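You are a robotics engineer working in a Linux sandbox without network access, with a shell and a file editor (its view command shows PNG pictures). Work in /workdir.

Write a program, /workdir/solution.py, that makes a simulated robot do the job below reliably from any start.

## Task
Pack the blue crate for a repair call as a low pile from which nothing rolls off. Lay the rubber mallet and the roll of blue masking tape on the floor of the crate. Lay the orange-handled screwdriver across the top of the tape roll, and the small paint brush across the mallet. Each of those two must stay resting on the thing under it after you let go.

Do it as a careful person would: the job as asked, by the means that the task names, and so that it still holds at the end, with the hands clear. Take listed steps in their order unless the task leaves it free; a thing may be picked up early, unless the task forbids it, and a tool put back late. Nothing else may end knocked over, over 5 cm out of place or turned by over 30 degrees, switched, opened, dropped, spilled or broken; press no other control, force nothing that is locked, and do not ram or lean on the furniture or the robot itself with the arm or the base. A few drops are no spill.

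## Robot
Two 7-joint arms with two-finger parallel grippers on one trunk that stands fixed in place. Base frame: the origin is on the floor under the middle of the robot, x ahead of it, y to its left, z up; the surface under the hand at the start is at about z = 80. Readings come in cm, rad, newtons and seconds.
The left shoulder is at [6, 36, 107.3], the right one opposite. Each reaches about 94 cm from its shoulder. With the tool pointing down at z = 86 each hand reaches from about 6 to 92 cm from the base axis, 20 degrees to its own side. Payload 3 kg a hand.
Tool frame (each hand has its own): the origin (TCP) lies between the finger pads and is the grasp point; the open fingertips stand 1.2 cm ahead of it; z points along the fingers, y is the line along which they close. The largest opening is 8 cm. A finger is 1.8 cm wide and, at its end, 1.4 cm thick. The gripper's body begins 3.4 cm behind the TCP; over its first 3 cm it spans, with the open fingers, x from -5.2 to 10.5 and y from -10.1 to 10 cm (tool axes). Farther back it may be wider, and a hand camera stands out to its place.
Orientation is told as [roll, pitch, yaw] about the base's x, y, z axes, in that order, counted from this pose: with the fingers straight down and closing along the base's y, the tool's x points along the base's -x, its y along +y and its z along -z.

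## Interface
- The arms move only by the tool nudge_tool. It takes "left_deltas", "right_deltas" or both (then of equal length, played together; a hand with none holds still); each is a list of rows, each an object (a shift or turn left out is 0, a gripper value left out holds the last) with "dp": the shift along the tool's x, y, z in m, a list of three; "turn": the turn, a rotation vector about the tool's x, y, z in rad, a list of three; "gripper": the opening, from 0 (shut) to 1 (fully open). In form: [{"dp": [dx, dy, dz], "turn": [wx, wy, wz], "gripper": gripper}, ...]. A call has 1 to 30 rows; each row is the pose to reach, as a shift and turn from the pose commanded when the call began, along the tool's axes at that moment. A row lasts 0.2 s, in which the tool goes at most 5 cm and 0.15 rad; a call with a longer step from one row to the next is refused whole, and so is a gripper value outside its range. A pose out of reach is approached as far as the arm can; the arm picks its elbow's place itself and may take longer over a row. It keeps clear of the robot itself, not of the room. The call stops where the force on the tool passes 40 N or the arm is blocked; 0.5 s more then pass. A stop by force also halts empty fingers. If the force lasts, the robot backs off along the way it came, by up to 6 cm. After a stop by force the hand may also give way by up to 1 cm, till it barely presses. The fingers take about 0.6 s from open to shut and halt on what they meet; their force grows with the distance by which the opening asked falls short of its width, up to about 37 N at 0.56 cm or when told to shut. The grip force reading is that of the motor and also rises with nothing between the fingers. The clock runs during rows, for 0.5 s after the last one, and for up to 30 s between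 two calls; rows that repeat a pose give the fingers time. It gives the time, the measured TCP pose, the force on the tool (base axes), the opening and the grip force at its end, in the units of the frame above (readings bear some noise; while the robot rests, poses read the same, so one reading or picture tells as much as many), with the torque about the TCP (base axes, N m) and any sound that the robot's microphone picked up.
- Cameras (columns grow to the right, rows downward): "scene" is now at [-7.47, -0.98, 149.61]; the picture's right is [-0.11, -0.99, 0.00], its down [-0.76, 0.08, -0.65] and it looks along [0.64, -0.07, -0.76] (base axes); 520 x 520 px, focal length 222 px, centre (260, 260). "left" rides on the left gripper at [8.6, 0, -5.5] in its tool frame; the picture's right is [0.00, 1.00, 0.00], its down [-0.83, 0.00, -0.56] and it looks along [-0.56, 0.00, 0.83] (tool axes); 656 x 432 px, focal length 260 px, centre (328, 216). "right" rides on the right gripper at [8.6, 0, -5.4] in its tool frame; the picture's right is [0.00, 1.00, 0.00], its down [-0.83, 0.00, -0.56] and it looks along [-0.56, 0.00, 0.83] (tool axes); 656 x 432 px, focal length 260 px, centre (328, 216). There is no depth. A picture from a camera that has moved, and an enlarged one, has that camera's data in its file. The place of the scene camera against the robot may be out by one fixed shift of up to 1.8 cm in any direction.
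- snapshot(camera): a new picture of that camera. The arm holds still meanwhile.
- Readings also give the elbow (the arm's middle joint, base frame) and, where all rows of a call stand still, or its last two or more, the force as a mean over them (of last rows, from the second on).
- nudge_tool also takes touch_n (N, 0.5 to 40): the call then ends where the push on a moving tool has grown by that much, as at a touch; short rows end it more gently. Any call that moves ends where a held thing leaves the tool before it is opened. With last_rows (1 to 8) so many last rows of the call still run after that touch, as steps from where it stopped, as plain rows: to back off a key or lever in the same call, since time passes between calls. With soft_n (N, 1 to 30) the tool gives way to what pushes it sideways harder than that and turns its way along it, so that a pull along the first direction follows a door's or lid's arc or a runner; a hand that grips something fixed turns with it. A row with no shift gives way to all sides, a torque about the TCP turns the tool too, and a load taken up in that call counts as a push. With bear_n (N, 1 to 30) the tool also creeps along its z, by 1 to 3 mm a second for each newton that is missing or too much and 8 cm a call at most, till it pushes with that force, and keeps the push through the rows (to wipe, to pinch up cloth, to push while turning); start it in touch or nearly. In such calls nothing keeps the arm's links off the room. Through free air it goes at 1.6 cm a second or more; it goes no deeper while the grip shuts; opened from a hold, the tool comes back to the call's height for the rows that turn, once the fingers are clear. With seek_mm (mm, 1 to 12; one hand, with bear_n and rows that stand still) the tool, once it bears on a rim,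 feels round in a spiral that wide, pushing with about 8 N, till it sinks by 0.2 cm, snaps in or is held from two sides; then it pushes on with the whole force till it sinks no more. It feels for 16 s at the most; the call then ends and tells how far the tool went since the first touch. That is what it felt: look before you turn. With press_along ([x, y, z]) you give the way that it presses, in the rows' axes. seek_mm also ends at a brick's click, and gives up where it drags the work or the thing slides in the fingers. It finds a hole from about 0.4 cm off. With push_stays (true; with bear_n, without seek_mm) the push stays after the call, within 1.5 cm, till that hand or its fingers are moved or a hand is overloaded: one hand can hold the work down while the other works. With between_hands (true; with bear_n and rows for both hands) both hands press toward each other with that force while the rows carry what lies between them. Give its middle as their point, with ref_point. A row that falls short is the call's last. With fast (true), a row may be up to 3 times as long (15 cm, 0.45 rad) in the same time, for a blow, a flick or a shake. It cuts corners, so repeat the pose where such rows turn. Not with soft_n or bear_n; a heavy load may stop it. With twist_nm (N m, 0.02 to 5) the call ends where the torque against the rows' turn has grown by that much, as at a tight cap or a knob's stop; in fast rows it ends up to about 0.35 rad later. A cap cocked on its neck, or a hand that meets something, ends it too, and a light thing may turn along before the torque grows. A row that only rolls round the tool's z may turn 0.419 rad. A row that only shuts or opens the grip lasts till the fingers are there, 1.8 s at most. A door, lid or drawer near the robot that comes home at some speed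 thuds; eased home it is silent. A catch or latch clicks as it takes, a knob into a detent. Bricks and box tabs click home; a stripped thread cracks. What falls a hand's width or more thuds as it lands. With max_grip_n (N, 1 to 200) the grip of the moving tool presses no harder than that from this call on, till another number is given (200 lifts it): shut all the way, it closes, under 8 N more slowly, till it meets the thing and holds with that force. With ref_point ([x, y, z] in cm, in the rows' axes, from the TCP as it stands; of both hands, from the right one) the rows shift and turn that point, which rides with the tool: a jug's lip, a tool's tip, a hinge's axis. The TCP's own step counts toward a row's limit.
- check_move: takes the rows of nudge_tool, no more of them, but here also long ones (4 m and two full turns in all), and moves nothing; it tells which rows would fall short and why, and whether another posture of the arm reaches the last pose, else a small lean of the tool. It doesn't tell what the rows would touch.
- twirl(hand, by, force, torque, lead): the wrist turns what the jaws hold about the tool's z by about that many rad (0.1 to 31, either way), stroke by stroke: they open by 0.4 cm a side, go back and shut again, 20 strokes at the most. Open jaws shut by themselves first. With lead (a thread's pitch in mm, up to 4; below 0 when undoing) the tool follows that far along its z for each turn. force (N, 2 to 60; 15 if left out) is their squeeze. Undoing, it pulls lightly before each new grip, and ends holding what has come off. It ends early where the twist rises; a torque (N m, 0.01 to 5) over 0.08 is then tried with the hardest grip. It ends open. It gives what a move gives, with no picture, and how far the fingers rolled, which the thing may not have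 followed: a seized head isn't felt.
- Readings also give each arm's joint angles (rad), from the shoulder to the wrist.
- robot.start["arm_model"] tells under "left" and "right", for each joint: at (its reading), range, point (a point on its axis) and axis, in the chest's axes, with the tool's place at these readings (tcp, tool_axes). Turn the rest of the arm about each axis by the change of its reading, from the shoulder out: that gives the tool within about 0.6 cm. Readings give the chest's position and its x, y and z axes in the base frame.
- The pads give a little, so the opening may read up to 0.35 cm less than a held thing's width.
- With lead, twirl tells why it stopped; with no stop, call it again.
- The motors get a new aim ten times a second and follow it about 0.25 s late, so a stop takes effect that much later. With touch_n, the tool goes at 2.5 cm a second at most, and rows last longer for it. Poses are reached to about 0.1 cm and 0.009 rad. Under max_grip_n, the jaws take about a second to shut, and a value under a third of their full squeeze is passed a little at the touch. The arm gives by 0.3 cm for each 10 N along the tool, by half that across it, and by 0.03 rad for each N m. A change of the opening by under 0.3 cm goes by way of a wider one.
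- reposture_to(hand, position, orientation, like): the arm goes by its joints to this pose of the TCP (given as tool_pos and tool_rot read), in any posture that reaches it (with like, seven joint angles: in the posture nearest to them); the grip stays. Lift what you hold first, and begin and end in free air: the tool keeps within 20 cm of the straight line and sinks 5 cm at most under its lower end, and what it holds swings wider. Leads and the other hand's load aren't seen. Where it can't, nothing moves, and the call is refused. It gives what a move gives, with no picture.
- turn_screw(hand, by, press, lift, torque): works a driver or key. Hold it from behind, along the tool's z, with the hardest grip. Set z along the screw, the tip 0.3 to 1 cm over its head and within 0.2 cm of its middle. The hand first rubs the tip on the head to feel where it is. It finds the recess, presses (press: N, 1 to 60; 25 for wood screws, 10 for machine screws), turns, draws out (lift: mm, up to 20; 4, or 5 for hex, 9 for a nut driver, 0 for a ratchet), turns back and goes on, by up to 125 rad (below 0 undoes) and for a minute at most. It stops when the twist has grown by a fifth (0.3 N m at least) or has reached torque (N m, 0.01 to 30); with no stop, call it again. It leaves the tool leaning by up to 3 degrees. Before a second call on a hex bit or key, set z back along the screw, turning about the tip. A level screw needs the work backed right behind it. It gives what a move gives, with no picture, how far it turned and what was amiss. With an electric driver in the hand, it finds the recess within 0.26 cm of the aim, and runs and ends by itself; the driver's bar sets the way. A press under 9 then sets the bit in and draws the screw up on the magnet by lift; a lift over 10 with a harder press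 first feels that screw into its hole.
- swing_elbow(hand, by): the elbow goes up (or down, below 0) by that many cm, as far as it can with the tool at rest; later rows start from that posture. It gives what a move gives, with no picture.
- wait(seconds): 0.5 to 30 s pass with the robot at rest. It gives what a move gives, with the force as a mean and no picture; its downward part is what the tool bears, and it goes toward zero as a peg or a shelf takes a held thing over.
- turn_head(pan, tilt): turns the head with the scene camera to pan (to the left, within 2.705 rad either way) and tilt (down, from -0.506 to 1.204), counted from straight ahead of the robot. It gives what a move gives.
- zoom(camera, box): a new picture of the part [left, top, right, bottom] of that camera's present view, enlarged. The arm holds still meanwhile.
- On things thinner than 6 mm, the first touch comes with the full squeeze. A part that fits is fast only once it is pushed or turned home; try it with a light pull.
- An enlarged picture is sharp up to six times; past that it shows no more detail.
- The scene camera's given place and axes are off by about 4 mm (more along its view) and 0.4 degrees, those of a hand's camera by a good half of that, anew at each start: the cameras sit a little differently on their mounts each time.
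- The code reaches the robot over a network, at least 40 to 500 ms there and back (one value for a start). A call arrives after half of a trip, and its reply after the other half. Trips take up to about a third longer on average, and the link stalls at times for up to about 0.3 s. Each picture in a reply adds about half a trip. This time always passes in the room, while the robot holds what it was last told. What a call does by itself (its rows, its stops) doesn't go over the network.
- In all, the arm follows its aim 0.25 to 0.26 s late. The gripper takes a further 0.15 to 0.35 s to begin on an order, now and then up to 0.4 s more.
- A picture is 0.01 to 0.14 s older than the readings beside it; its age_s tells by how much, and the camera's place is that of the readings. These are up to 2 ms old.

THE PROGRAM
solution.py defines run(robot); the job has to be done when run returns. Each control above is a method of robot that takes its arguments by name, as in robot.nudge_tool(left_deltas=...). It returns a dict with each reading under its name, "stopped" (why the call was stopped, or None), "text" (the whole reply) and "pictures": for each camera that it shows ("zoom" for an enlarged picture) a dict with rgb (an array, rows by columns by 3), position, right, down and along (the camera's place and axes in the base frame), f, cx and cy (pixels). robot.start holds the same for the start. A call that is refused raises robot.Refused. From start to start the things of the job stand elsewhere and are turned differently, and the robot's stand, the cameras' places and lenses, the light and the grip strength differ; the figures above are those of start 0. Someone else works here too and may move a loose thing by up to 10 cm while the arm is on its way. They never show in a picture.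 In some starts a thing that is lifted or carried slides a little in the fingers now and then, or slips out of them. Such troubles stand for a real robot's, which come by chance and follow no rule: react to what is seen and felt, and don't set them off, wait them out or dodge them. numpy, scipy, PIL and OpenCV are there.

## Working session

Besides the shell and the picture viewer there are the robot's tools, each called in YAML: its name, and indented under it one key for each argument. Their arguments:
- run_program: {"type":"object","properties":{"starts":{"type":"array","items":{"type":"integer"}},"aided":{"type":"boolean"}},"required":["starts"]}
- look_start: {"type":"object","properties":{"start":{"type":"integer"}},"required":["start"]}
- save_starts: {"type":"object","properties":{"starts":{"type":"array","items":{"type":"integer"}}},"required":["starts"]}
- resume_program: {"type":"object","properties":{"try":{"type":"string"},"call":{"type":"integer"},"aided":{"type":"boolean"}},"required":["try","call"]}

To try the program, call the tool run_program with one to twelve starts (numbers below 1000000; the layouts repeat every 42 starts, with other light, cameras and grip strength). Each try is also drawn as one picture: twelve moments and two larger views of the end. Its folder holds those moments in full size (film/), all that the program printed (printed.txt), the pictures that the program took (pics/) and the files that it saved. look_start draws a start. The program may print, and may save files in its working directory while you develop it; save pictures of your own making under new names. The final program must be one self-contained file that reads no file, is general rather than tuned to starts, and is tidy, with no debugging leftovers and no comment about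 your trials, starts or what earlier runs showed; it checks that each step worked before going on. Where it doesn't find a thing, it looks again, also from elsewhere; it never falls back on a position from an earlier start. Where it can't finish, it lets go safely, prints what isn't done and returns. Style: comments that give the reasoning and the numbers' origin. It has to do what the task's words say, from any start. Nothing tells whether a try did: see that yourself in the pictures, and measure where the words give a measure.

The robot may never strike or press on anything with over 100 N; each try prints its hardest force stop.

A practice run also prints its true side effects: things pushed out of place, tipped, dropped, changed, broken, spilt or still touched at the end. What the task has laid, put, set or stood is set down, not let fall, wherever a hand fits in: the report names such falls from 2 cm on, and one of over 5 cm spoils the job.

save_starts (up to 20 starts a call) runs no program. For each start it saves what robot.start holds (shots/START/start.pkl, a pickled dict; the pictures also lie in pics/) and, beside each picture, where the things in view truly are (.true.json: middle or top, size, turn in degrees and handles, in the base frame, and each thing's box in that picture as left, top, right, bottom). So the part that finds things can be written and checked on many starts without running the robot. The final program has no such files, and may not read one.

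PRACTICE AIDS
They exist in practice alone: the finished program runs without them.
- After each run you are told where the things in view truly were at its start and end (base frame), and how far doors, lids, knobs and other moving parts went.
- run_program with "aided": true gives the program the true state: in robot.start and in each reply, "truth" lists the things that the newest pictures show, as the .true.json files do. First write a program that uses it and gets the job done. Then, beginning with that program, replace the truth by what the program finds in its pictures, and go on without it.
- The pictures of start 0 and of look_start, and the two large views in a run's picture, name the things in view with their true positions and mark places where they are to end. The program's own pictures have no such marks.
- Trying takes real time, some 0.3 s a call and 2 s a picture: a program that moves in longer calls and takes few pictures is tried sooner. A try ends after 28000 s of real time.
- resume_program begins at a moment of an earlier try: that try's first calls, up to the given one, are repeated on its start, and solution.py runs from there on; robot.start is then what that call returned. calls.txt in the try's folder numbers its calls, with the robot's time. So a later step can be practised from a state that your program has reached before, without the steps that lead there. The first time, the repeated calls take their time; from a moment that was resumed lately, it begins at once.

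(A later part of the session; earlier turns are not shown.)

```bash
cd /workdir/dev; cat p4_job.py
```

```text
# -------------------------------------------------------------------------------------- moving

ELBOW_UP = [0.0, 0.0, 0.0, 2.0, 0.0, 1.0, 0.0]  # joint angles


class Arm:
    """One arm with its hand and camera."""

    def __init__(self, robot, side):
        self.robot, self.side = robot, side
        self.name = 'left' if side == 1 else 'right'
        self.thing = None  # what it holds,
        self.held = None   # the tool's pose in that thing's frame,
        self.width = 0.0   # and how wide the thing is there
        self.read(robot.start)

    def read(self, reply):
        self.tool = pose(*reply[f'{self.name}_tool_pos'], *reply[f'{self.name}_tool_rot'][::-1]) @ DOWN
        self.opening = reply[f'{self.name}_opening']
        self.reply = reply

    def crooked(self):
        """Over many moves the elbow drifts sideways (joint 3), until the shoulder runs into its stop."""
        return abs(self.reply[f'{self.name}_joint angles'][2]) > 0.6

    def straighten(self):
        position, orientation = (self.reply[f'{self.name}_tool_{part}'] for part in ('pos', 'rot'))
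        self.read(self.robot.reposture_to(hand=self.name, position=position, orientation=orientation, like=ELBOW_UP))

    def play(self, rows, **options):
        reply = self.robot.nudge_tool(**{f'{self.name}_deltas': rows}, **options)
        self.read(reply)
        return reply['stopped']

    def follow(self, path, step=3.0, **options):
        """Go through the poses in rows of at most `step` cm; returns why the arm stopped early, or None."""
        poses, last = [], self.tool
        for goal in path:
            count = max(np.linalg.norm(goal[:3, 3] - last[:3, 3]) / step, angle_between(goal, last) / min(0.12, 0.04 * step + 0.02))
            if count > 0.5 or goal is path[-1] or len(path) == 1:
                poses += list(blend(last, goal, np.linspace(0, 1, int(count) + 2)[1:]))
                last = goal
        for first in range(0, len(poses), 30):
            if np.linalg.norm(poses[first][:3, 3] - self.tool[:3, 3]) > 4.9 or angle_between(poses[first], self.tool) > 0.148:
                return 'fell short'
            rows = [{'dp': (move[:3, 3] / 100).tolist(), 'turn': Rotation.from_matrix(move[:3, :3]).as_rotvec().tolist()}
                    for move in inverse(self.tool) @ np.array(poses[first:first + 30])]
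            stopped = self.play(rows, **options)
            if stopped:
                return stopped
        return None

    def feel(self, goal, touch_n=4.0, step=0.5):
        """Go straight to the goal, slowly, unless something is touched; returns whether it was."""
        return bool(self.follow([goal], step, touch_n=touch_n))

    def grip(self, opening):
        self.play([{'gripper': float(np.clip(opening / 8.0, 0, 1))}])

    def holding(self):
        return abs(self.opening - self.width) < min(0.5 + 0.1 * self.width, 0.55 * self.width)

    def let_go(self):
        self.grip(self.opening + RELEASE)
        self.thing = None

    def look(self):
        return View(self.robot.snapshot(camera=self.name)['pictures'][self.name], self.tool, self.opening)


# ----------------------------------------------------------------------------------------- job

# How far a fit may stray from its first guess: along, then about, the thing's x, y and z.
LYING = (3.0, 3.0, 0.12, 0.02, 0.04, 0.4)
LOOSE = (3.0, 3.0, 0.8, 0.15, 0.3, 0.4)
LEANING = (0.5, 1.0, 0.3, 0.15, 0.05, 0.1)
RESTING = (3.0, 3.0, 0.2, 0.08, 0.3, 0.4)
MOST_MOVES = 40     # four will do if nothing goes wrong
MOST_SEARCHES = 8   # for one thing


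class Setback(Exception):
    """A step did not work; the job looks again and plans anew."""


class Unfinished(Exception):
    """The job cannot be done."""


class Job:
    def __init__(self, robot):
        self.robot = robot
        self.arms = {side: Arm(robot, side) for side in SIDES}
        self.room = Room()
        self.side = -1  # of the arm at work
        self.mirror = None
        self.balance_point = Brush.balance
        self.laid = set()  # things last set down at their goal, not dropped there
        self.handled = set()
        self.refuted = {thing: [] for thing in self.room.things}  # poses at which a close look did not show it
        self.layings = dict.fromkeys(self.room.things, 0)
        self.searches = dict.fromkeys(self.room.things, 0)

    # ---- getting about

    def go(self, arm, path):
        stopped = arm.follow(path, 4.0)
        self.check_hold(arm)
        if stopped or np.linalg.norm(path[-1][:3, 3] - arm.tool[:3, 3]) > 2.5:
            raise self.failure(path[-1], f'the {arm.name} arm did not get where it was sent')

    def travel(self, arm, goal, exactly=True):
        """Take the empty hand through free air to the goal, or else to the nearest pose to it that is safe."""
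        if arm.tool[2, 3] < HOVER_Z - 1.0:
            self.rise(arm)
        self.go(arm, [*self.room.free_path(arm.side, arm.tool, goal), *([goal] if exactly else [])])

    def carry(self, arm, tool):
        """Take the held thing to 5 cm over this tool pose, or as much higher as the way there demands."""
        path = self.room.free_path(arm.side, arm.tool, hover_over(raised(tool, 5.0), arm.tool[2, 3]), arm.thing, arm.held)
        self.go(arm, [hover_over(arm.tool, path[0, 2, 3]), *path, hover_over(tool, path[-1, 2, 3])])

    def rise(self, arm, height=HOVER_Z):
        """Straight up: gently while among the things, and no further if the hand catches on something."""
        clear = raised(arm.tool, 3.0)
        caught = arm.feel(clear, 12.0) or clear[2, 3] < height and arm.follow([hover_over(clear, height)], 1.5)
        self.check_hold(arm)
        if caught:
            raise Setback(f'the {arm.name} hand caught on something as it rose')

    def park(self, arm):
        """Beside the table, clear of the other arm's work."""
        spot = pose(36.0, 58.0 * arm.side, 114.0) @ DOWN
        if gap(arm.tool, spot) > 2.0:
            self.travel(arm, spot, exactly=False)
        if arm.crooked():
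            arm.straighten()

    def take_arm(self, side):
        self.side = side
        self.park(self.arms[-side])
        if self.arms[side].crooked():
            self.park(self.arms[side])
        return self.arms[side]

    def check_hold(self, arm):
        if arm.thing is not None and not arm.holding():
            thing, arm.thing = arm.thing, None
            thing.pose = None
            raise Setback(f'the {thing.name} slipped out of the fingers')

    # ---- seeing

    def survey(self):
        """Look at the table from high over its left, right and middle; find its edges, crate and things."""
        views = []
        for side, y in ((1, 30.0), (-1, -46.0)):
            arm = self.arms[side]
            arm.grip(8.0)
            self.travel(arm, pose(54.0, y, 118.0) @ DOWN)
            views.append(arm.look())
        room = self.room
        room.near, room.right, room.left, room.pile_front, room.pile_end = measure_table(*views)
        arm = self.take_arm(-1)
        middle = (room.near + room.pile_front) / 2 - 2.0, (room.right + room.left) / 2
        self.travel(arm, pose(middle[0] - 15.0, middle[1], 126.0) @ DOWN, exactly=False)
        views.append(arm.look())
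        rough = fit_crate(views, pose(*middle, FLOOR_Z), np.radians(np.arange(0, 180, 1.5)), 26.0, 0.4)[0]
        room.crate = refine_crate(views, rough)
        for thing in room.things:
            fits = [fit for view in views for fit in self.search([self.unexplained(view, thing)], thing)]
            self.accept(thing, fits)

    def recheck_crate(self, view):
        """From high over it: follow the crate if it has been moved, and what it holds with it."""
        room, before = self.room, self.room.crate
        still = fit_crate([view], before, np.radians([-1.5, 0, 1.5]), 1.2, 0.4)[1]
        moved, score = fit_crate([view], before, np.radians(np.arange(-36, 37, 1.5)), 12.0, 0.4)
        if score > max(1.5 * still, 0.25):
            inside = [thing for thing in room.things if room.holds(thing)]
            room.crate = refine_crate([view], moved)
            for thing in inside:
                thing.pose = room.crate @ inverse(before) @ thing.pose
        else:  # one view is no better than all those before it
            room.crate = blend(before, refine_crate([view], before), [0.5])[0]

    def unexplained(self, view, thing):
        return without(view, self.room.known(but=thing))

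    def fit_near(self, views, thing, about):
        """The best fit close to this pose. On top of another thing it may have tipped."""
        if self.room.lies_flat(thing, about):
            flat = thing.lying(*about[:2, 3], yaw_of(about), self.room.surface(about))
            return refine(views, thing, flat, flat, LYING)
        x, y, yaw, pitch = combos(np.arange(-1.5, 1.6, 0.5), np.arange(-1.0, 1.1, 0.5), (-0.12, 0, 0.12),
                                  np.arange(-0.45, 0.46, 0.15))
        guesses = likeliest(views, thing, about @ pose(x, y, 0, yaw, pitch), 2, about)
        return max((refine(views, thing, guess, about, RESTING) for guess in guesses), key=merit)

    def search(self, views, thing, near=None):
        """Fits for the thing anywhere in the last view, or within 18 cm of the pose `near`."""
        room, view, fits = self.room, views[-1], []
        spots = room.spots(0.5, -3.0)
        if near is not None:
            spots = spots[np.linalg.norm(spots[:, :2] - apply(near, [(thing.key, 0, 0)])[:, :2], axis=1) < 18.0]
        for guess in likeliest([view], thing, lying_at(view, thing, spots), 3):
            fit = refine([view], thing, guess, guess, LYING)
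            # If it lies on something it is nearer the camera, on the same line of sight.
            sight = view.eye - fit.pose[:3, 3]
            lift = room.rest(thing, fit.pose, view.present)[2, 3] - fit.pose[2, 3]
            rest = room.rest(thing, shifted(fit.pose, sight * lift / sight[2]), view.present)
            fits.append(self.fit_near(views, thing, rest) if len(views) > 1 or not room.lies_flat(thing, rest) else fit)
        if thing in self.handled:  # it may have fallen onto the rim, or across it
            for guess in likeliest([view], thing, perched_at(view, thing, spots, room.crate), 2):
                fits.append(self.fit_near(views, thing, guess))
        if thing in self.handled and thing.foot:
            spots = spots[(spots[:, :2] - spots[:1, :2]) % 1.0 @ [1, 1] < 0.1]  # every cm will do
            for guess in likeliest([view], thing, leaning_at(view, thing, spots, room.crate), 2):
                fits.append(refine(views, thing, guess, guess, LEANING))
        return [fit for fit in fits if fit.share > 0.5 / len(views)]

    def accept(self, thing, fits, least=0.42):
        """Take the best fit as the thing's pose if it is good; in full view true things score 0.5 and more."""
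        best = max(fits, key=merit, default=None)
        good = best is not None and best.quality > 0.45 and merit(best) > least
        if good:
            thing.pose = best.pose
        return good

    def track(self, views, thing):
        """Find the thing near where it is thought to be; returns False if the views show that it is gone."""
        views = [self.unexplained(view, thing) for view in views]
        best = self.fit_near(views, thing, thing.pose)
        if best.share < (0.35 if best.quality > 0.62 else 0.15):  # too little is in view to know better
            return True
        if best.quality < 0.62:
            # It may have been moved, or lean against something; either must fit clearly better.
            moved = [fit for fit in self.search(views, thing, thing.pose) if merit(fit) > max(merit(best) + 0.05, 0.42)]
            best = max([best] + moved, key=merit)
            aslant = max((refine(views, thing, guess, guess, LOOSE) for guess in thing.tipped(best.pose)), key=merit)
            sunk = aslant.pose[2, 3] < self.room.rest(thing, aslant.pose, views[-1].present)[2, 3] - 0.7
            best = aslant if aslant.quality > best.quality + 0.12 and not sunk else best
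        return self.accept(thing, [best], 0.28)

    def look_down(self, arm, where, turn=0.0):
        """A picture of this place, with the camera toward the shoulder unless turned. From z = 112
        the middle of the free view lies 7 cm past the hand."""
        bearing = np.arctan2(where[1, 3] - 36.0 * arm.side, where[0, 3] - 6.0)
        self.travel(arm, pose(*where[:2, 3], 112.0, bearing + turn) @ pose(-7.0) @ DOWN, exactly=False)
        return arm.look()

    def find(self, thing):
        """Look for a lost thing: first over the crate, then from all over the table."""
        room = self.room
        self.searches[thing] += 1
        if self.searches[thing] > MOST_SEARCHES:
            raise Unfinished(f'the {thing.name} cannot be got hold of')
        xs, ys = combos((room.near + 14.0, room.near + 36.0), np.linspace(room.right + 10.0, room.left - 10.0, 4))
        places = [room.crate] + sorted(pose(xs, ys), key=lambda p: min(gap(p, arm.tool) for arm in self.arms.values()))
        fits = []
        for turn in (0.0, -1.5):
            for place in places:
                arm = self.take_arm(1 if place[1, 3] > 5.0 else -1)
                arm.grip(8.0)
                view = self.look_down(arm, place, turn * arm.side)
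                if place is places[0]:
                    self.recheck_crate(view)
                view = self.unexplained(view, thing)
                found = self.search([view], thing)
                found += [refine([view], thing, fit.pose, fit.pose, LOOSE) for fit in found if fit.quality < 0.6]
                fits += [fit for fit in found  # only a very good fit is believed again where one proved false
                         if fit.quality > 0.82 or all(gap(fit.pose, wrong) > 3.0 for wrong in self.refuted[thing])]
                if max(map(merit, fits), default=0) > thing.sure:
                    break
            if self.accept(thing, fits):
                if thing in self.handled:
                    room.landings[thing].append(thing.pose)
                return
        raise Unfinished(f'the {thing.name} is nowhere to be seen')

    def see_held(self, arm, view):
        """Measure how the thing sits in the fingers, where it may have slid or swung."""
        thing, last = arm.thing, arm.tool @ inverse(arm.held)
        sideways = np.linalg.norm(np.cross(unit(view.eye - arm.tool[:3, 3]), last[:3, 0]))
        slide = thing.slide * np.clip((sideways - 0.3) / 0.2, 0.1, 1.0)  # seen end-on, a slide does not show
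        x, pitch = combos(np.linspace(-2, 2, 13) * slide, np.arange(-0.6, 0.61, 0.1))
        swings = last @ pose(*arm.held[:3, 3]) @ pose(x, pitch=pitch) @ pose(*-arm.held[:3, 3])
        guess = likeliest([view], thing, swings, 1, last)[0]
        spread = (slide, 0.3, 0.15, 0.04, 0.2, 0.04)  # between flat pads it can only slide and swing
        stayed, slid = (refine([view], thing, p, p, spread, apply(inverse(p), [arm.tool[:3, 3]])[0]) for p in (last, guess))
< truncated lines 291-309 >
....travel(arm, hover)
        arm.grip(opening)
        for close in (False, True):
            view = arm.look()
            if not self.track([view], thing):
                self.refuted[thing].append(thing.pose)
                thing.pose = None
                raise Setback(f'the {thing.name} is not where it was')
            change = thing.moved_from(planned)
            if gap(thing.pose, planned) > 2.0 or abs(yaw_of(change)) > 0.15 or abs(thing.pose[2, 3] - planned[2, 3]) > 0.8:
                raise Setback(f'the {thing.name} lies elsewhere now')
            if self.room.hand_cost(arm.side, (change @ tool)[None], opening, self.room.others(thing), slack=1.0)[0] >= IMPOSSIBLE:
                raise self.failure(tool, f'there is less room for the hand at the {thing.name} than it seemed')
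            if not close and (arm.follow([change @ hover]) or arm.feel(raised(change @ tool, 5.0))):
                raise self.failure(tool, f'the hand touched something over the {thing.name}')
        return change

    def pick(self, arm, thing, plan):
        change = self.come_down(arm, thing, plan.tool, plan.opening)
        tool = change @ plan.tool
        if arm.feel(raised(tool, 3.5)) or arm.feel(tool, 3.0, 0.35):
            if arm.tool[2, 3] > tool[2, 3] + 3.0:
                raise self.failure(tool, f'the hand touched something on its way down to the {thing.name}')
            arm.follow([raised(arm.tool, 0.2)])  # the fingertips met what it lies on
        arm.grip(0.0)
        arm.width = plan.width
        if not arm.holding():
            arm.grip(plan.opening)
            raise self.failure(tool, f'the fingers missed the {thing.name}')
        self.laid.discard(thing)
        higher = max(0.0, arm.tool[2, 3] - tool[2, 3] - 0.5)  # than it seemed, since it was caught all the same
        arm.thing, arm.width, arm.held = thing, arm.opening, inverse(raised(change @ plan.gripped, higher)) @ arm.tool

    def aim(self, arm, goals, costs, loyalty):
        """The tool's and the held thing's pose at the best of the goals."""
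        cost, tool, goal = self.room.places(arm.side, arm.thing, goals, costs, arm.held[None], arm.width,
                                            slack=0.7, now=arm.tool, loyalty=loyalty)
        if cost[0] >= IMPOSSIBLE:
            raise Setback(f'the {arm.thing.name} cannot be put there as it is held')
        return tool[0], goal[0]

    def put(self, arm, goals_now, final):
        """Carry the held thing to the best of the goals, lower it until it bears, and let go."""
        thing, room = arm.thing, self.room
        support = thing.support if final else None
        self.rise(arm, height=0.0)
        self.see_held(arm, arm.look())  # it must not hang lower than reckoned as it crosses the rim
        tool, goal = self.aim(arm, *goals_now(), loyalty=0.5)
        for _ in range(3):
            self.carry(arm, tool)
            view = arm.look()
            self.see_held(arm, view)
            self.see_below(view, support)
            tool, goal = self.aim(arm, *goals_now(), loyalty=3.0)
            if gap(tool, arm.tool) < 2.0 and angle_between(tool, arm.tool) < 0.12:
                break
        else:
            raise Setback(f'the {thing.name} does not stay still in the fingers')
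        # If it sits otherwise in the fingers than it seems it touches early; that will do for a stop.
        leeway = 1.5 if final else 4.0
        if arm.follow([hover_over(tool, arm.tool[2, 3])]) or arm.feel(raised(tool, leeway + 1.0)):
            self.check_hold(arm)
            raise self.failure(tool, f'the {thing.name} or the hand touched something on the way down')
        view = arm.look()
        self.see_held(arm, view)
        goal = self.see_below(view, support) @ goal
        self.touch_down(arm, goal, leeway)
        thing.pose = arm.tool @ inverse(arm.held)
        if support is room.mallet:
            self.balance(arm)
        arm.let_go()
        thing.pose = pose(*thing.pose[:3, 3], yaw_of(thing.pose), pitch_of(thing.pose))

    def see_below(self, view, support):
        """Look at the support past the held thing; returns the small move by which it was off."""
        if support is None:
            return np.eye(4)
        before = support.pose
        fit = refine([self.unexplained(view, support)], support, before, before, (0.5, 0.5, 0.05, 0.01, 0.01, 0.03))
        if fit.quality < 0.25 and fit.share > 0.4:
            support.pose = None
            raise Setback(f'the {support.name} is not where it was laid')
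        support.pose = fit.pose
        return support.moved_from(before)

    def touch_down(self, arm, goal, leeway):
        """Lower the held thing onto its goal, in rows so short that it meets it with a few newtons."""
        thing, tool = arm.thing, goal @ arm.held
        early = arm.feel(raised(tool, 1.2)) and arm.tool[2, 3] > tool[2, 3] + leeway
        touched = not early and arm.feel(raised(tool, -leeway), thing.touch_n, 0.06 * thing.touch_n)
        self.check_hold(arm)
        if not touched:
            raise self.failure(tool, f'the {thing.name} did not come down where it should')

    def balance(self, arm):
        """With the brush touching the shaft both are at one depth, so the camera's own error cancels:
        measure where the shaft crosses under it, and slide it until that is its centre of mass."""
        brush, mallet = arm.thing, self.room.mallet
        for _ in range(4):
            view = arm.look()
            self.see_below(view, mallet)
            height = apply(mallet.pose, [(crossing(brush.pose, mallet.pose)[1], 0, BRUSH_RISE)])[0, 2]
            guess = raised(brush.pose, height - brush.pose[2, 3])
            brush.pose = refine([view], brush, guess, guess, (0.5, 0.3, 0.03, 0.03, 0.1, 0.04)).pose
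            error = self.balance_point - crossing(brush.pose, mallet.pose)[0]
            if abs(error) < 0.08:
                return
            shift = -np.clip(error, -1.0, 1.0) * brush.pose[:3, 0] * [1, 1, 0]
            arm.follow([shifted(arm.tool, shift)])
            brush.pose = shifted(brush.pose, shift)

    def drag(self, arm, stop):
        """Slide the held thing over the surface to the stop, or until it meets something, and let go."""
        thing = arm.thing
        arm.feel(raised(stop @ arm.held, 0.1), 12.0)
        thing.pose = arm.tool @ inverse(arm.held)
        arm.let_go()

    def stroke(self, arm, thing, plan):
        change = self.come_down(arm, thing, plan.start, 0.0)
        start, end = change @ plan.start, change @ plan.end
        if arm.feel(raised(start, 3.0)):
            raise self.failure(start, f'the hand touched something over the {thing.name}')
        pressing = arm.feel(raised(start, -0.2), 2.0, 0.2)
        end[2, 3] += arm.tool[2, 3] - start[2, 3]
        if pressing:
            arm.follow([end], 0.35, bear_n=thing.stroke_n, press_along=(-arm.tool[2, :3]).tolist())
        else:
            arm.feel(end, 15.0, 0.4)
        thing.pose = change @ plan.result

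    def look_back(self, arm, thing):
        """Rise from the thing just left, and see how it lies."""
        self.rise(arm)
        arm.grip(8.0)
        views = [arm.look()]
        if self.room.holds(thing):  # a second view, from the side, shows heights and slopes
            views.append(self.look_down(arm, thing.pose))
            self.recheck_crate(views[-1])
        elif tilt_of(arm.tool) > 0.3:  # a leaning hand looks past it
            views = [self.look_down(arm, thing.pose)]
        beside = [other for other in self.room.known(but=thing) if other not in self.laid and apart(thing, other) < 2.0]
        for seen in (*beside, thing):  # it may have pushed its neighbours along
            if not self.track(views, seen):
                seen.pose = None

    # ---- the whole

    def goals(self, thing):
        """Where the thing may end, and by how much each place is worse than the best."""
        goals, costs = goals_for(self.room, thing, self.mirror, self.laid)
        return goals, costs - (costs.min() if costs.min() < IMPOSSIBLE else 0.0)

    def in_place(self, thing):
        room, where = self.room, thing.pose
        if thing not in self.laid or not room.holds(thing) or thing.support and not room.holds(thing.support):
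            return False
        if thing.support and where[2, 3] < FLOOR_Z + 2.2:
            return False
        if thing is room.screwdriver:
            # It stays with the tape's middle under x = -5.2 to -1.5; from 0.33 rad on its tip is on the floor.
            x, y, _ = apply(inverse(pose(*where[:3, 3], yaw_of(where))), [room.tape.pose[:3, 3]])[0]
            return -6.0 < x < -0.7 and abs(y) < 2.0 and -0.12 < pitch_of(where) < 0.28
        if thing is room.brush:  # from 0.4 rad on an end rests on the floor
            on_brush, on_mallet = crossing(where, room.mallet.pose)
            level = abs(pitch_of(where)) < 0.3 or self.layings[thing] >= 4
            return abs(on_brush - thing.balance) < 2.0 and -6.0 < on_mallet < 8.0 and level
        # Far off its plan it would leave too little room for the rest, unless its load is on it already.
        later = self.laid.intersection(room.things[room.things.index(thing) + 1:])
        astray = min(map(thing.astray, self.goals(thing)[0]))
        good_enough = any(other.support is thing for other in later) or self.layings[thing] >= 3
        return room.lies_flat(thing, where) and (astray < (3.5 if later else 2.0) or good_enough)

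    def next_move(self):
        """The thing to move next, and how: the first that is not in place, but before it any that lies
        astray in the crate, and before that whatever blocks it."""
        room, undone = self.room, self.undone()
        thing = ([thing for thing in undone if room.holds(thing)] or undone[:1])[-1]
        goals = self.goals(thing)

        def plan():
            return plan_move(room, thing, *goals, ready=thing is undone[0])

        move = plan()
        other = blocker(room, thing, move, plan)
        if other is not None:
            other = next((load for load in self.laid if load.support is other and load is not thing), other)
            aside = plan_stopover(room, other, *self.goals(other), room.stops(other, avoiding=thing))
            if cost_of(aside) < IMPOSSIBLE:
                return other, aside
        if move is None:
            thing.pose = None  # it may lie otherwise than it seemed
            raise Setback(f'the {thing.name} lies where neither hand can get at it')
        return thing, move

    def advance(self):
        """Make one move toward the finished pile, and see what came of it."""
        thing, plan = self.next_move()
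        arm, before = self.take_arm(plan.side), thing.pose
        self.handled.add(thing)
        if isinstance(plan, Stroke):
            self.stroke(arm, thing, plan)
        else:
            self.pick(arm, thing, plan)
            if plan.stop is None:
                self.put(arm, lambda: self.goals(thing), final=True)
                self.laid.add(thing)
                self.layings[thing] += 1
            elif plan.firm:
                self.put(arm, lambda: (plan.stop[None], np.zeros(1)), final=False)
            else:
                self.drag(arm, plan.stop)
        self.look_back(arm, thing)
        if isinstance(plan, Stroke) and thing.pose is not None and thing.astray(before) < 1.0:
            raise self.failure(plan.start, f'the {thing.name} did not follow the stroke')
        if thing is self.room.brush and thing in self.laid and thing.pose is not None and abs(pitch_of(thing.pose)) > 0.3:
            self.balance_point += 0.2 * np.sign(pitch_of(thing.pose))  # next time, the shaft goes toward the end that sank

    def free_hands(self):
        """After a setback: put what is held down on a free spot, and rise."""
        for arm in self.arms.values():
            if arm.thing is not None:
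                thing = arm.thing
                thing.pose = arm.tool @ inverse(arm.held)
                stops = self.room.stops(thing)
                costs = 0.05 * gap(stops, arm.tool) + 3.0 * (self.room.surface(stops) > TABLE_Z)
                costs += self.room.edge_cost(thing, stops)
                self.put(arm, lambda: (stops, costs), final=False)
                self.look_back(arm, thing)
            elif arm.tool[2, 3] < HOVER_Z - 1.0:
                self.rise(arm)

    def inspect(self):
        """A last look at the whole pile, from two sides."""
        arm = self.take_arm(-1)
        views = [self.look_down(arm, self.room.crate, turn) for turn in (1.2, 0.0)]
        self.recheck_crate(views[-1])
        for thing in self.room.things:
            if not self.track(views, thing):
                thing.pose = None

    def undone(self):
        return [thing for thing in self.room.things if not self.in_place(thing)]

    def pack(self):
        self.survey()
        room, failures = self.room, 0
        for _ in range(MOST_MOVES):
            try:
                self.free_hands()
                if len(room.failures) > failures:  # the crate may no longer stand where it was seen
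                    failures = len(room.failures)
                    self.recheck_crate(self.look_down(self.take_arm(self.side), room.crate))
                for thing in room.things:
                    if thing.pose is None:
                        self.find(thing)
                if not self.laid:
                    self.mirror = best_mirror(room)
                if self.undone():
                    self.advance()
                if not self.undone():
                    self.inspect()
                    if not self.undone():
                        return
            except Setback as setback:
                print(f'Trying again: {setback}.')
        raise Unfinished('too many setbacks')

    def leave(self):
        """Set down whatever is still held, and take both hands clear."""
        for arm in self.arms.values():
            try:
                if arm.thing is not None:
                    arm.feel(raised(arm.tool, TABLE_Z - arm.tool[2, 3]))
                    arm.let_go()
                self.park(arm)
            except (Setback, self.robot.Refused) as reason:
                print(f'The {arm.name} arm stays where it is: {reason}.')


def crossing(brush, mallet):
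    """Where the two long axes cross, seen from above: as x of the brush and as x of the mallet."""
    return np.linalg.lstsq(np.c_[brush[:2, 0], -mallet[:2, 0]], mallet[:2, 3] - brush[:2, 3], rcond=None)[0]


def run(robot):
    job = Job(robot)
    try:
        job.pack()
        print('Packed: mallet and tape on the floor of the crate, screwdriver on the tape, brush on the mallet.')
    except (Unfinished, Setback, robot.Refused) as reason:
        left = job.room.things if job.mirror is None else job.undone()
        print(f"Not finished: {reason}. Not in place: {', '.join(thing.name for thing in left)}.")
    job.leave()
```

```bash
cd /workdir/dev; sed -n 286,312p p4_job.py; cat p1_geom.py
```

```text
        x, pitch = combos(np.linspace(-2, 2, 13) * slide, np.arange(-0.6, 0.61, 0.1))
        swings = last @ pose(*arm.held[:3, 3]) @ pose(x, pitch=pitch) @ pose(*-arm.held[:3, 3])
        guess = likeliest([view], thing, swings, 1, last)[0]
        spread = (slide, 0.3, 0.15, 0.04, 0.2, 0.04)  # between flat pads it can only slide and swing
        stayed, slid = (refine([view], thing, p, p, spread, apply(inverse(p), [arm.tool[:3, 3]])[0]) for p in (last, guess))
        fit = slid if slid.quality > stayed.quality + 0.15 else stayed
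        thing.pose = fit.pose if fit.quality > 0.4 else last
        arm.held = inverse(thing.pose) @ arm.tool

    # ---- handling

    def failure(self, tool, reason):
        """A setback that is put down to this tool pose."""
        self.room.failures.append(tool)
        return Setback(reason)

    def come_down(self, arm, thing, tool, opening):
        """Bring the hand to 5 cm over a tool pose planned for the thing, looking on the way.

        Returns the small level move that the looks call for.
        """
        planned = thing.pose
        hover = hover_over(raised(tool, 6.0))
        self.travel(arm, hover)
        arm.grip(opening)
        for close in (False, True):
            view = arm.look()
"""Pack the crate: mallet and tape on its floor, screwdriver across the tape, brush across the mallet.

Lengths are in cm and angles in rad; a pose is a 4 x 4 matrix. Everything is found with the hand
cameras by fitting the things' shapes to the colours seen. Every carry is planned against the
arm's reach and the room, felt for with the wrist, and checked in a picture afterwards.
"""
import copy
import itertools
from collections import namedtuple

import cv2
import numpy as np
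from scipy import ndimage
from scipy.spatial.transform import Rotation

# ------------------------------------------------------------------------------------ geometry

TABLE_Z = 80.0
FLOOR_Z = 80.6                          # the crate's floor
RIM_Z = 95.0                            # the crate measures 40 x 30 x 15
CRATE_HALF = np.array([20.0, 15.0])
RIM_OUTER = np.array([19.65, 14.75])    # half sizes of the rim's light top face, as pictured
RIM_INNER = np.array([18.7, 13.8])
DOWN = np.diag([-1.0, 1.0, -1.0, 1.0])  # the tool's axes at zero roll, pitch and yaw


def pose(x=0.0, y=0.0, z=0.0, yaw=0.0, pitch=0.0, roll=0.0):
    """One pose, or a stack of them if the arguments are arrays. Pitch lowers the +x end."""
    x, y, z, yaw, pitch, roll = np.broadcast_arrays(x, y, z, yaw, pitch, roll)
    out = np.tile(np.eye(4), (x.size, 1, 1))
    out[:, :3, :3] = Rotation.from_euler('xyz', np.c_[roll.ravel(), pitch.ravel(), yaw.ravel()]).as_matrix()
    out[:, :3, 3] = np.c_[x.ravel(), y.ravel(), z.ravel()]
    return out.reshape(x.shape + (4, 4))


def combos(*values):
    """All combinations of the values, as one array for each argument."""
    return [v.ravel() for v in np.meshgrid(*values, indexing='ij')]


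def inverse(frame):
    return np.linalg.inv(frame)


def apply(frame, points):
    """Points (M, 3) given in the frame, or in each of a stack of frames, in the outer frame."""
    return np.asarray(points, float) @ np.swapaxes(frame[..., :3, :3], -1, -2) + frame[..., None, :3, 3]


def shifted(frame, shift):
    out = frame.copy()
    out[..., :3, 3] += shift
    return out


def raised(frame, height):
    return shifted(frame, (0, 0, height))


def unit(v):
    return v / np.maximum(np.linalg.norm(v, axis=-1, keepdims=True), 1e-9)


def wrap(angle):
    return (angle + np.pi) % (2 * np.pi) - np.pi


def yaw_of(frame):
    return np.arctan2(frame[..., 1, 0], frame[..., 0, 0])


def pitch_of(frame):
    return -np.arcsin(np.clip(frame[..., 2, 0], -1, 1))


def tilt_of(frame):
    return np.arccos(np.clip(np.abs(frame[..., 2, 2]), 0, 1))


def gap(a, b):
    """Level distance between two poses."""
    return np.linalg.norm(a[..., :2, 3] - b[..., :2, 3], axis=-1)


def angle_between(a, b):
    return np.arccos(np.clip((np.sum(a[..., :3, :3] * b[..., :3, :3], axis=(-1, -2)) - 1) / 2, -1, 1))


def blend(a, b, shares):
    """Poses on the straight way from a to b."""
    out = np.tile(a, (len(shares), 1, 1))
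    turn = Rotation.from_matrix(a[:3, :3].T @ b[:3, :3]).as_rotvec()
    out[:, :3, :3] = a[:3, :3] @ Rotation.from_rotvec(np.outer(shares, turn)).as_matrix()
    return shifted(out, np.outer(shares, b[:3, 3] - a[:3, 3]))


def corners(xs, ys, zs):
    return np.array(list(itertools.product(xs, ys, zs)), float)


# -------------------------------------------------------------------------------------- things

# BACK is the blue of table and crate, SOLID any other colour, SHINY whatever bare metal may mirror.
BACK, DARK, PALE, YELLOW, ORANGE, SOLID, SHINY, ANY = range(8)


def rod(*stations, half_thickness=None):
    """Corner points of a convex piece along x from (x, half width) pairs; round unless flattened."""
    angles = np.arange(16) * np.pi / 8
    return np.array([(x, w * np.cos(a), (half_thickness or w) * np.sin(a)) for x, w in stations for a in angles])


def disc(radius, z):
    angles = np.arange(36) * np.pi / 18
    return np.c_[radius * np.cos(angles), radius * np.sin(angles), np.full(36, z)]


class Thing:
    """A thing of the job: its shape and colours, measured in enlarged pictures, and where it is.

    Its frame sits on its long axis at half its length, with x toward the head, tip or bristles.
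    """
    name = ''
    pieces = ()        # (colour, corner points) of convex pieces
    key = 0.0          # x of a boldly coloured spot on the axis, from which a search starts
    sure = 0.62        # a fit this good is not matched by the stators and clutter around
    height = 0.0       # of the frame over a flat surface that the thing lies on
    pitch = 0.0        # with which it lies there
    balance = 0.0      # x of its centre of mass
    bars = ()          # its plan as round-ended bars: (one end, other end, radius, top)
    bulky = 0          # so many of the first bars are in the way even of the hand that holds it
    holds = ()         # (x, y, z, yaw of the hand, width, cost); no cost: fit for dragging only
    rolls = (0.0,)     # sideways leans of the hand with which it can be held
    tips = (0.0, -0.5, 0.5, -1.0, 1.0)  # rolls at which it may come to lie against something
    same = pose()[None]  # turns that leave it as it is
    slide = 1.5        # how far it is taken to slide in the fingers, if a picture says so
    spots = ()         # (x, y, top, half width) where a fingertip may stroke it
    rub = 0.0, 4.0     # x of the middle of its friction on the table, and how widely that is spread
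    foot = None        # x and radius of the end on which it stands if it falls across the rim
    stroke_n = 4.0     # press with which the pads' friction drags it
    touch_n = 3.0      # push that tells that it is down

    def __init__(self):
        self.pose = None
        self.support = None  # the thing that it is to rest on
        balls = np.array([(*centre, 0.0, radius, top) for a, b, radius, top in self.bars
                          for centre in np.linspace(a, b, int(np.hypot(*np.subtract(a, b)) / 1.5) + 2)])
        self.balls, self.radii = balls[:, :3], balls[:, 3]
        self.underside = np.concatenate([ball[:3] + disc(ball[3], -ball[4])[::4] for ball in balls])

    def lying(self, x, y, yaw, surface=TABLE_Z):
        return pose(x, y, surface + self.height, yaw, self.pitch)

    def tipped(self, where):
        """The pose, and the same rolled up against something to either side, its lowest point staying."""
        poses = where @ pose(roll=self.tips)
        lowest = apply(poses, np.concatenate([piece for _, piece in self.pieces]))[..., 2].min(1)
        return shifted(poses, np.outer(lowest[0] - lowest, (0, 0, 1)))

    def heading(self, where):
        return yaw_of(where)

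    def moved_from(self, before):
        """The level shift and turn that lead from an earlier pose to the present one."""
        return (pose(*self.pose[:2, 3], 0, self.heading(self.pose))
                @ inverse(pose(*before[:2, 3], 0, self.heading(before))))

    def astray(self, where):
        """The farthest that any part of it lies from where this pose would have it."""
        points = apply(where, self.balls)
        return np.linalg.norm(apply(self.moved_from(where), points) - points, axis=1).max()


class Mallet(Thing):
    name = 'mallet'
    pieces = ((DARK, rod((-5.05, 2.5), (-4.6, 2.8), (0, 2.9), (4.6, 2.8), (5.05, 2.5))[:, [1, 0, 2]] + [13.1, 0, 0]),
              *((colour, rod(*stations) * [1, 1, 0.8]) for colour, *stations in (  # the handle is oval
                  (YELLOW, (-2.8, 1.2), (10.25, 1.2)),
                  (YELLOW, (-6.4, 1.35), (-4.0, 1.42), (-2.8, 1.2)),
                  (DARK, (-15.0, 1.6), (-6.4, 1.4)),
                  (ANY, (-15.95, 1.2), (-15.0, 1.6)))))
    key, height, pitch, balance = 3.0, 2.1, -0.06, 8.6
    bars = (((11.7, -3.8), (11.7, 3.8), 1.5, 2.6), ((14.5, -3.8), (14.5, 3.8), 1.5, 2.6),
            ((-14.5, 0), (-4, 0), 1.5, 1.3), ((-2.5, 0), (10, 0), 1.4, 1.0))
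    bulky = 2
    # It is held by the shaft next to the head, near its centre of mass, best with the camera
    # over the handle. Beside a wall it can still be dragged by the head.
    holds = ((7.5, 0, 0.3, 0, 2.4, 0.0), (6.2, 0, 0.3, 0, 2.4, 0.7), (7.5, 0, 0.3, np.pi, 2.4, 1.5), (6.2, 0, 0.3, np.pi, 2.4, 2.0),
             *((13.1, y, 0.5, yaw, 5.7, None) for y in (-3.2, 3.2) for yaw in (-np.pi / 2, np.pi / 2)))
    rolls = (-0.24, -0.12, 0.0, 0.12, 0.24)
    slide = 0.1  # the fingers hide its head, so a picture cannot tell
    spots = (7.5, 0, 1.0, 1.2), (0, 0, 1.0, 1.2), (-9, 0, 1.2, 1.5), (-13.5, 0, 1.3, 1.6)
    rub, stroke_n = (8.6, 7.0), 10.0
    foot = 13.1, 2.9


class Tape(Thing):
    name = 'tape'
    # The tape is as blue as the table, so only the top of its card core is looked for.
    pieces = ((ANY, disc(3.8, 1.3)), (SOLID, disc(4.15, 1.25)))
    key, height, sure = 3.97, 1.25, 0.82
    bars = (((0, 0), (0, 0), 5.6, 1.25),)
    holds = ((0, 4.7, 0.3, 0, 1.8, 0.0), (0, 4.7, 0.3, np.pi, 1.8, 0.0))  # too wide to span: pinched by its wall
    same = pose(yaw=np.arange(24) * np.pi / 12)
    spots = tuple((x, y, 1.25, 0.9) for x, y, _ in disc(4.7, 0)[::3])

    def heading(self, where):
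        return 0.0


class Screwdriver(Thing):
    name = 'screwdriver'
    pieces = ((ORANGE, rod((-10.2, 0.6), (-9.7, 1.3), (-8.6, 1.65))),
              (DARK, rod((-8.6, 1.65), (-6.0, 1.7), (-2.4, 1.25))),
              (ORANGE, rod((-2.4, 1.25), (-0.6, 1.3), (0.0, 0.9))),
              (SOLID, rod((0.0, 0.3), (9.5, 0.3), (10.2, 0.1))))
    key, height, pitch, balance = -5.5, 1.3, 0.04, -2.2
    bars = (((-8.6, 0), (-1.5, 0), 1.7, 1.7), ((0, 0), (10, 0), 0.3, 0.3))
    holds = tuple((x, 0, z, yaw, width, cost) for yaw in (0, np.pi) for x, z, width, cost in (
        (-5.0, 0.4, 3.2, 0.0), (-7.0, 0.4, 3.3, 1.5), (-1.3, 0.3, 2.6, 1.5),
        *((x, 0.3, 0.55, cost) for x in (1.8, 4.5, 7.5) for cost in (None, 3.0 + x / 2))))
    tips, same = (0.0,), pose(roll=np.linspace(-0.16, 0.16, 5))
    spots = (-4.5, 0, 1.55, 1.6), (-7.0, 0, 1.6, 1.7), (3.5, 0, 0.3, 0.3), (7.0, 0, 0.3, 0.3)
    rub = -5.0, 4.0
    foot = -8.6, 1.6


class Brush(Thing):
    name = 'brush'
    pieces = ((PALE, rod((-7.7, 0.25), (-7.2, 0.78), (-5.8, 1.04), (-2.2, 0.72), half_thickness=0.45)),
              (PALE, rod((-2.2, 0.68), (-0.1, 1.42), (1.25, 1.68), half_thickness=0.45)),
              (SHINY, rod((1.25, 1.72), (3.9, 1.72), half_thickness=0.55)),
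              (DARK, rod((3.9, 1.7), (7.6, 1.8), half_thickness=0.5)))
    key, height, balance = 5.7, 0.6, 0.48  # on the mallet it stays level within 0.3 cm of this
    bars = (((-6.7, 0), (0, 0), 1.0, 0.6), ((1.0, 0), (6.3, 0), 1.85, 0.6))
    holds = tuple((x, 0, 0.85, yaw, width, cost) for yaw in (0, np.pi)
                  for x, width, cost in ((2.5, 3.5, 0.0), (-5.2, 2.0, 3.0)))
    spots = (0.5, 0, 0.5, 1.6), (2.5, 0, 0.6, 1.7), (-5.2, 0, 0.45, 1.0), (5.5, 0, 0.5, 1.8)
    touch_n = 1.5
```

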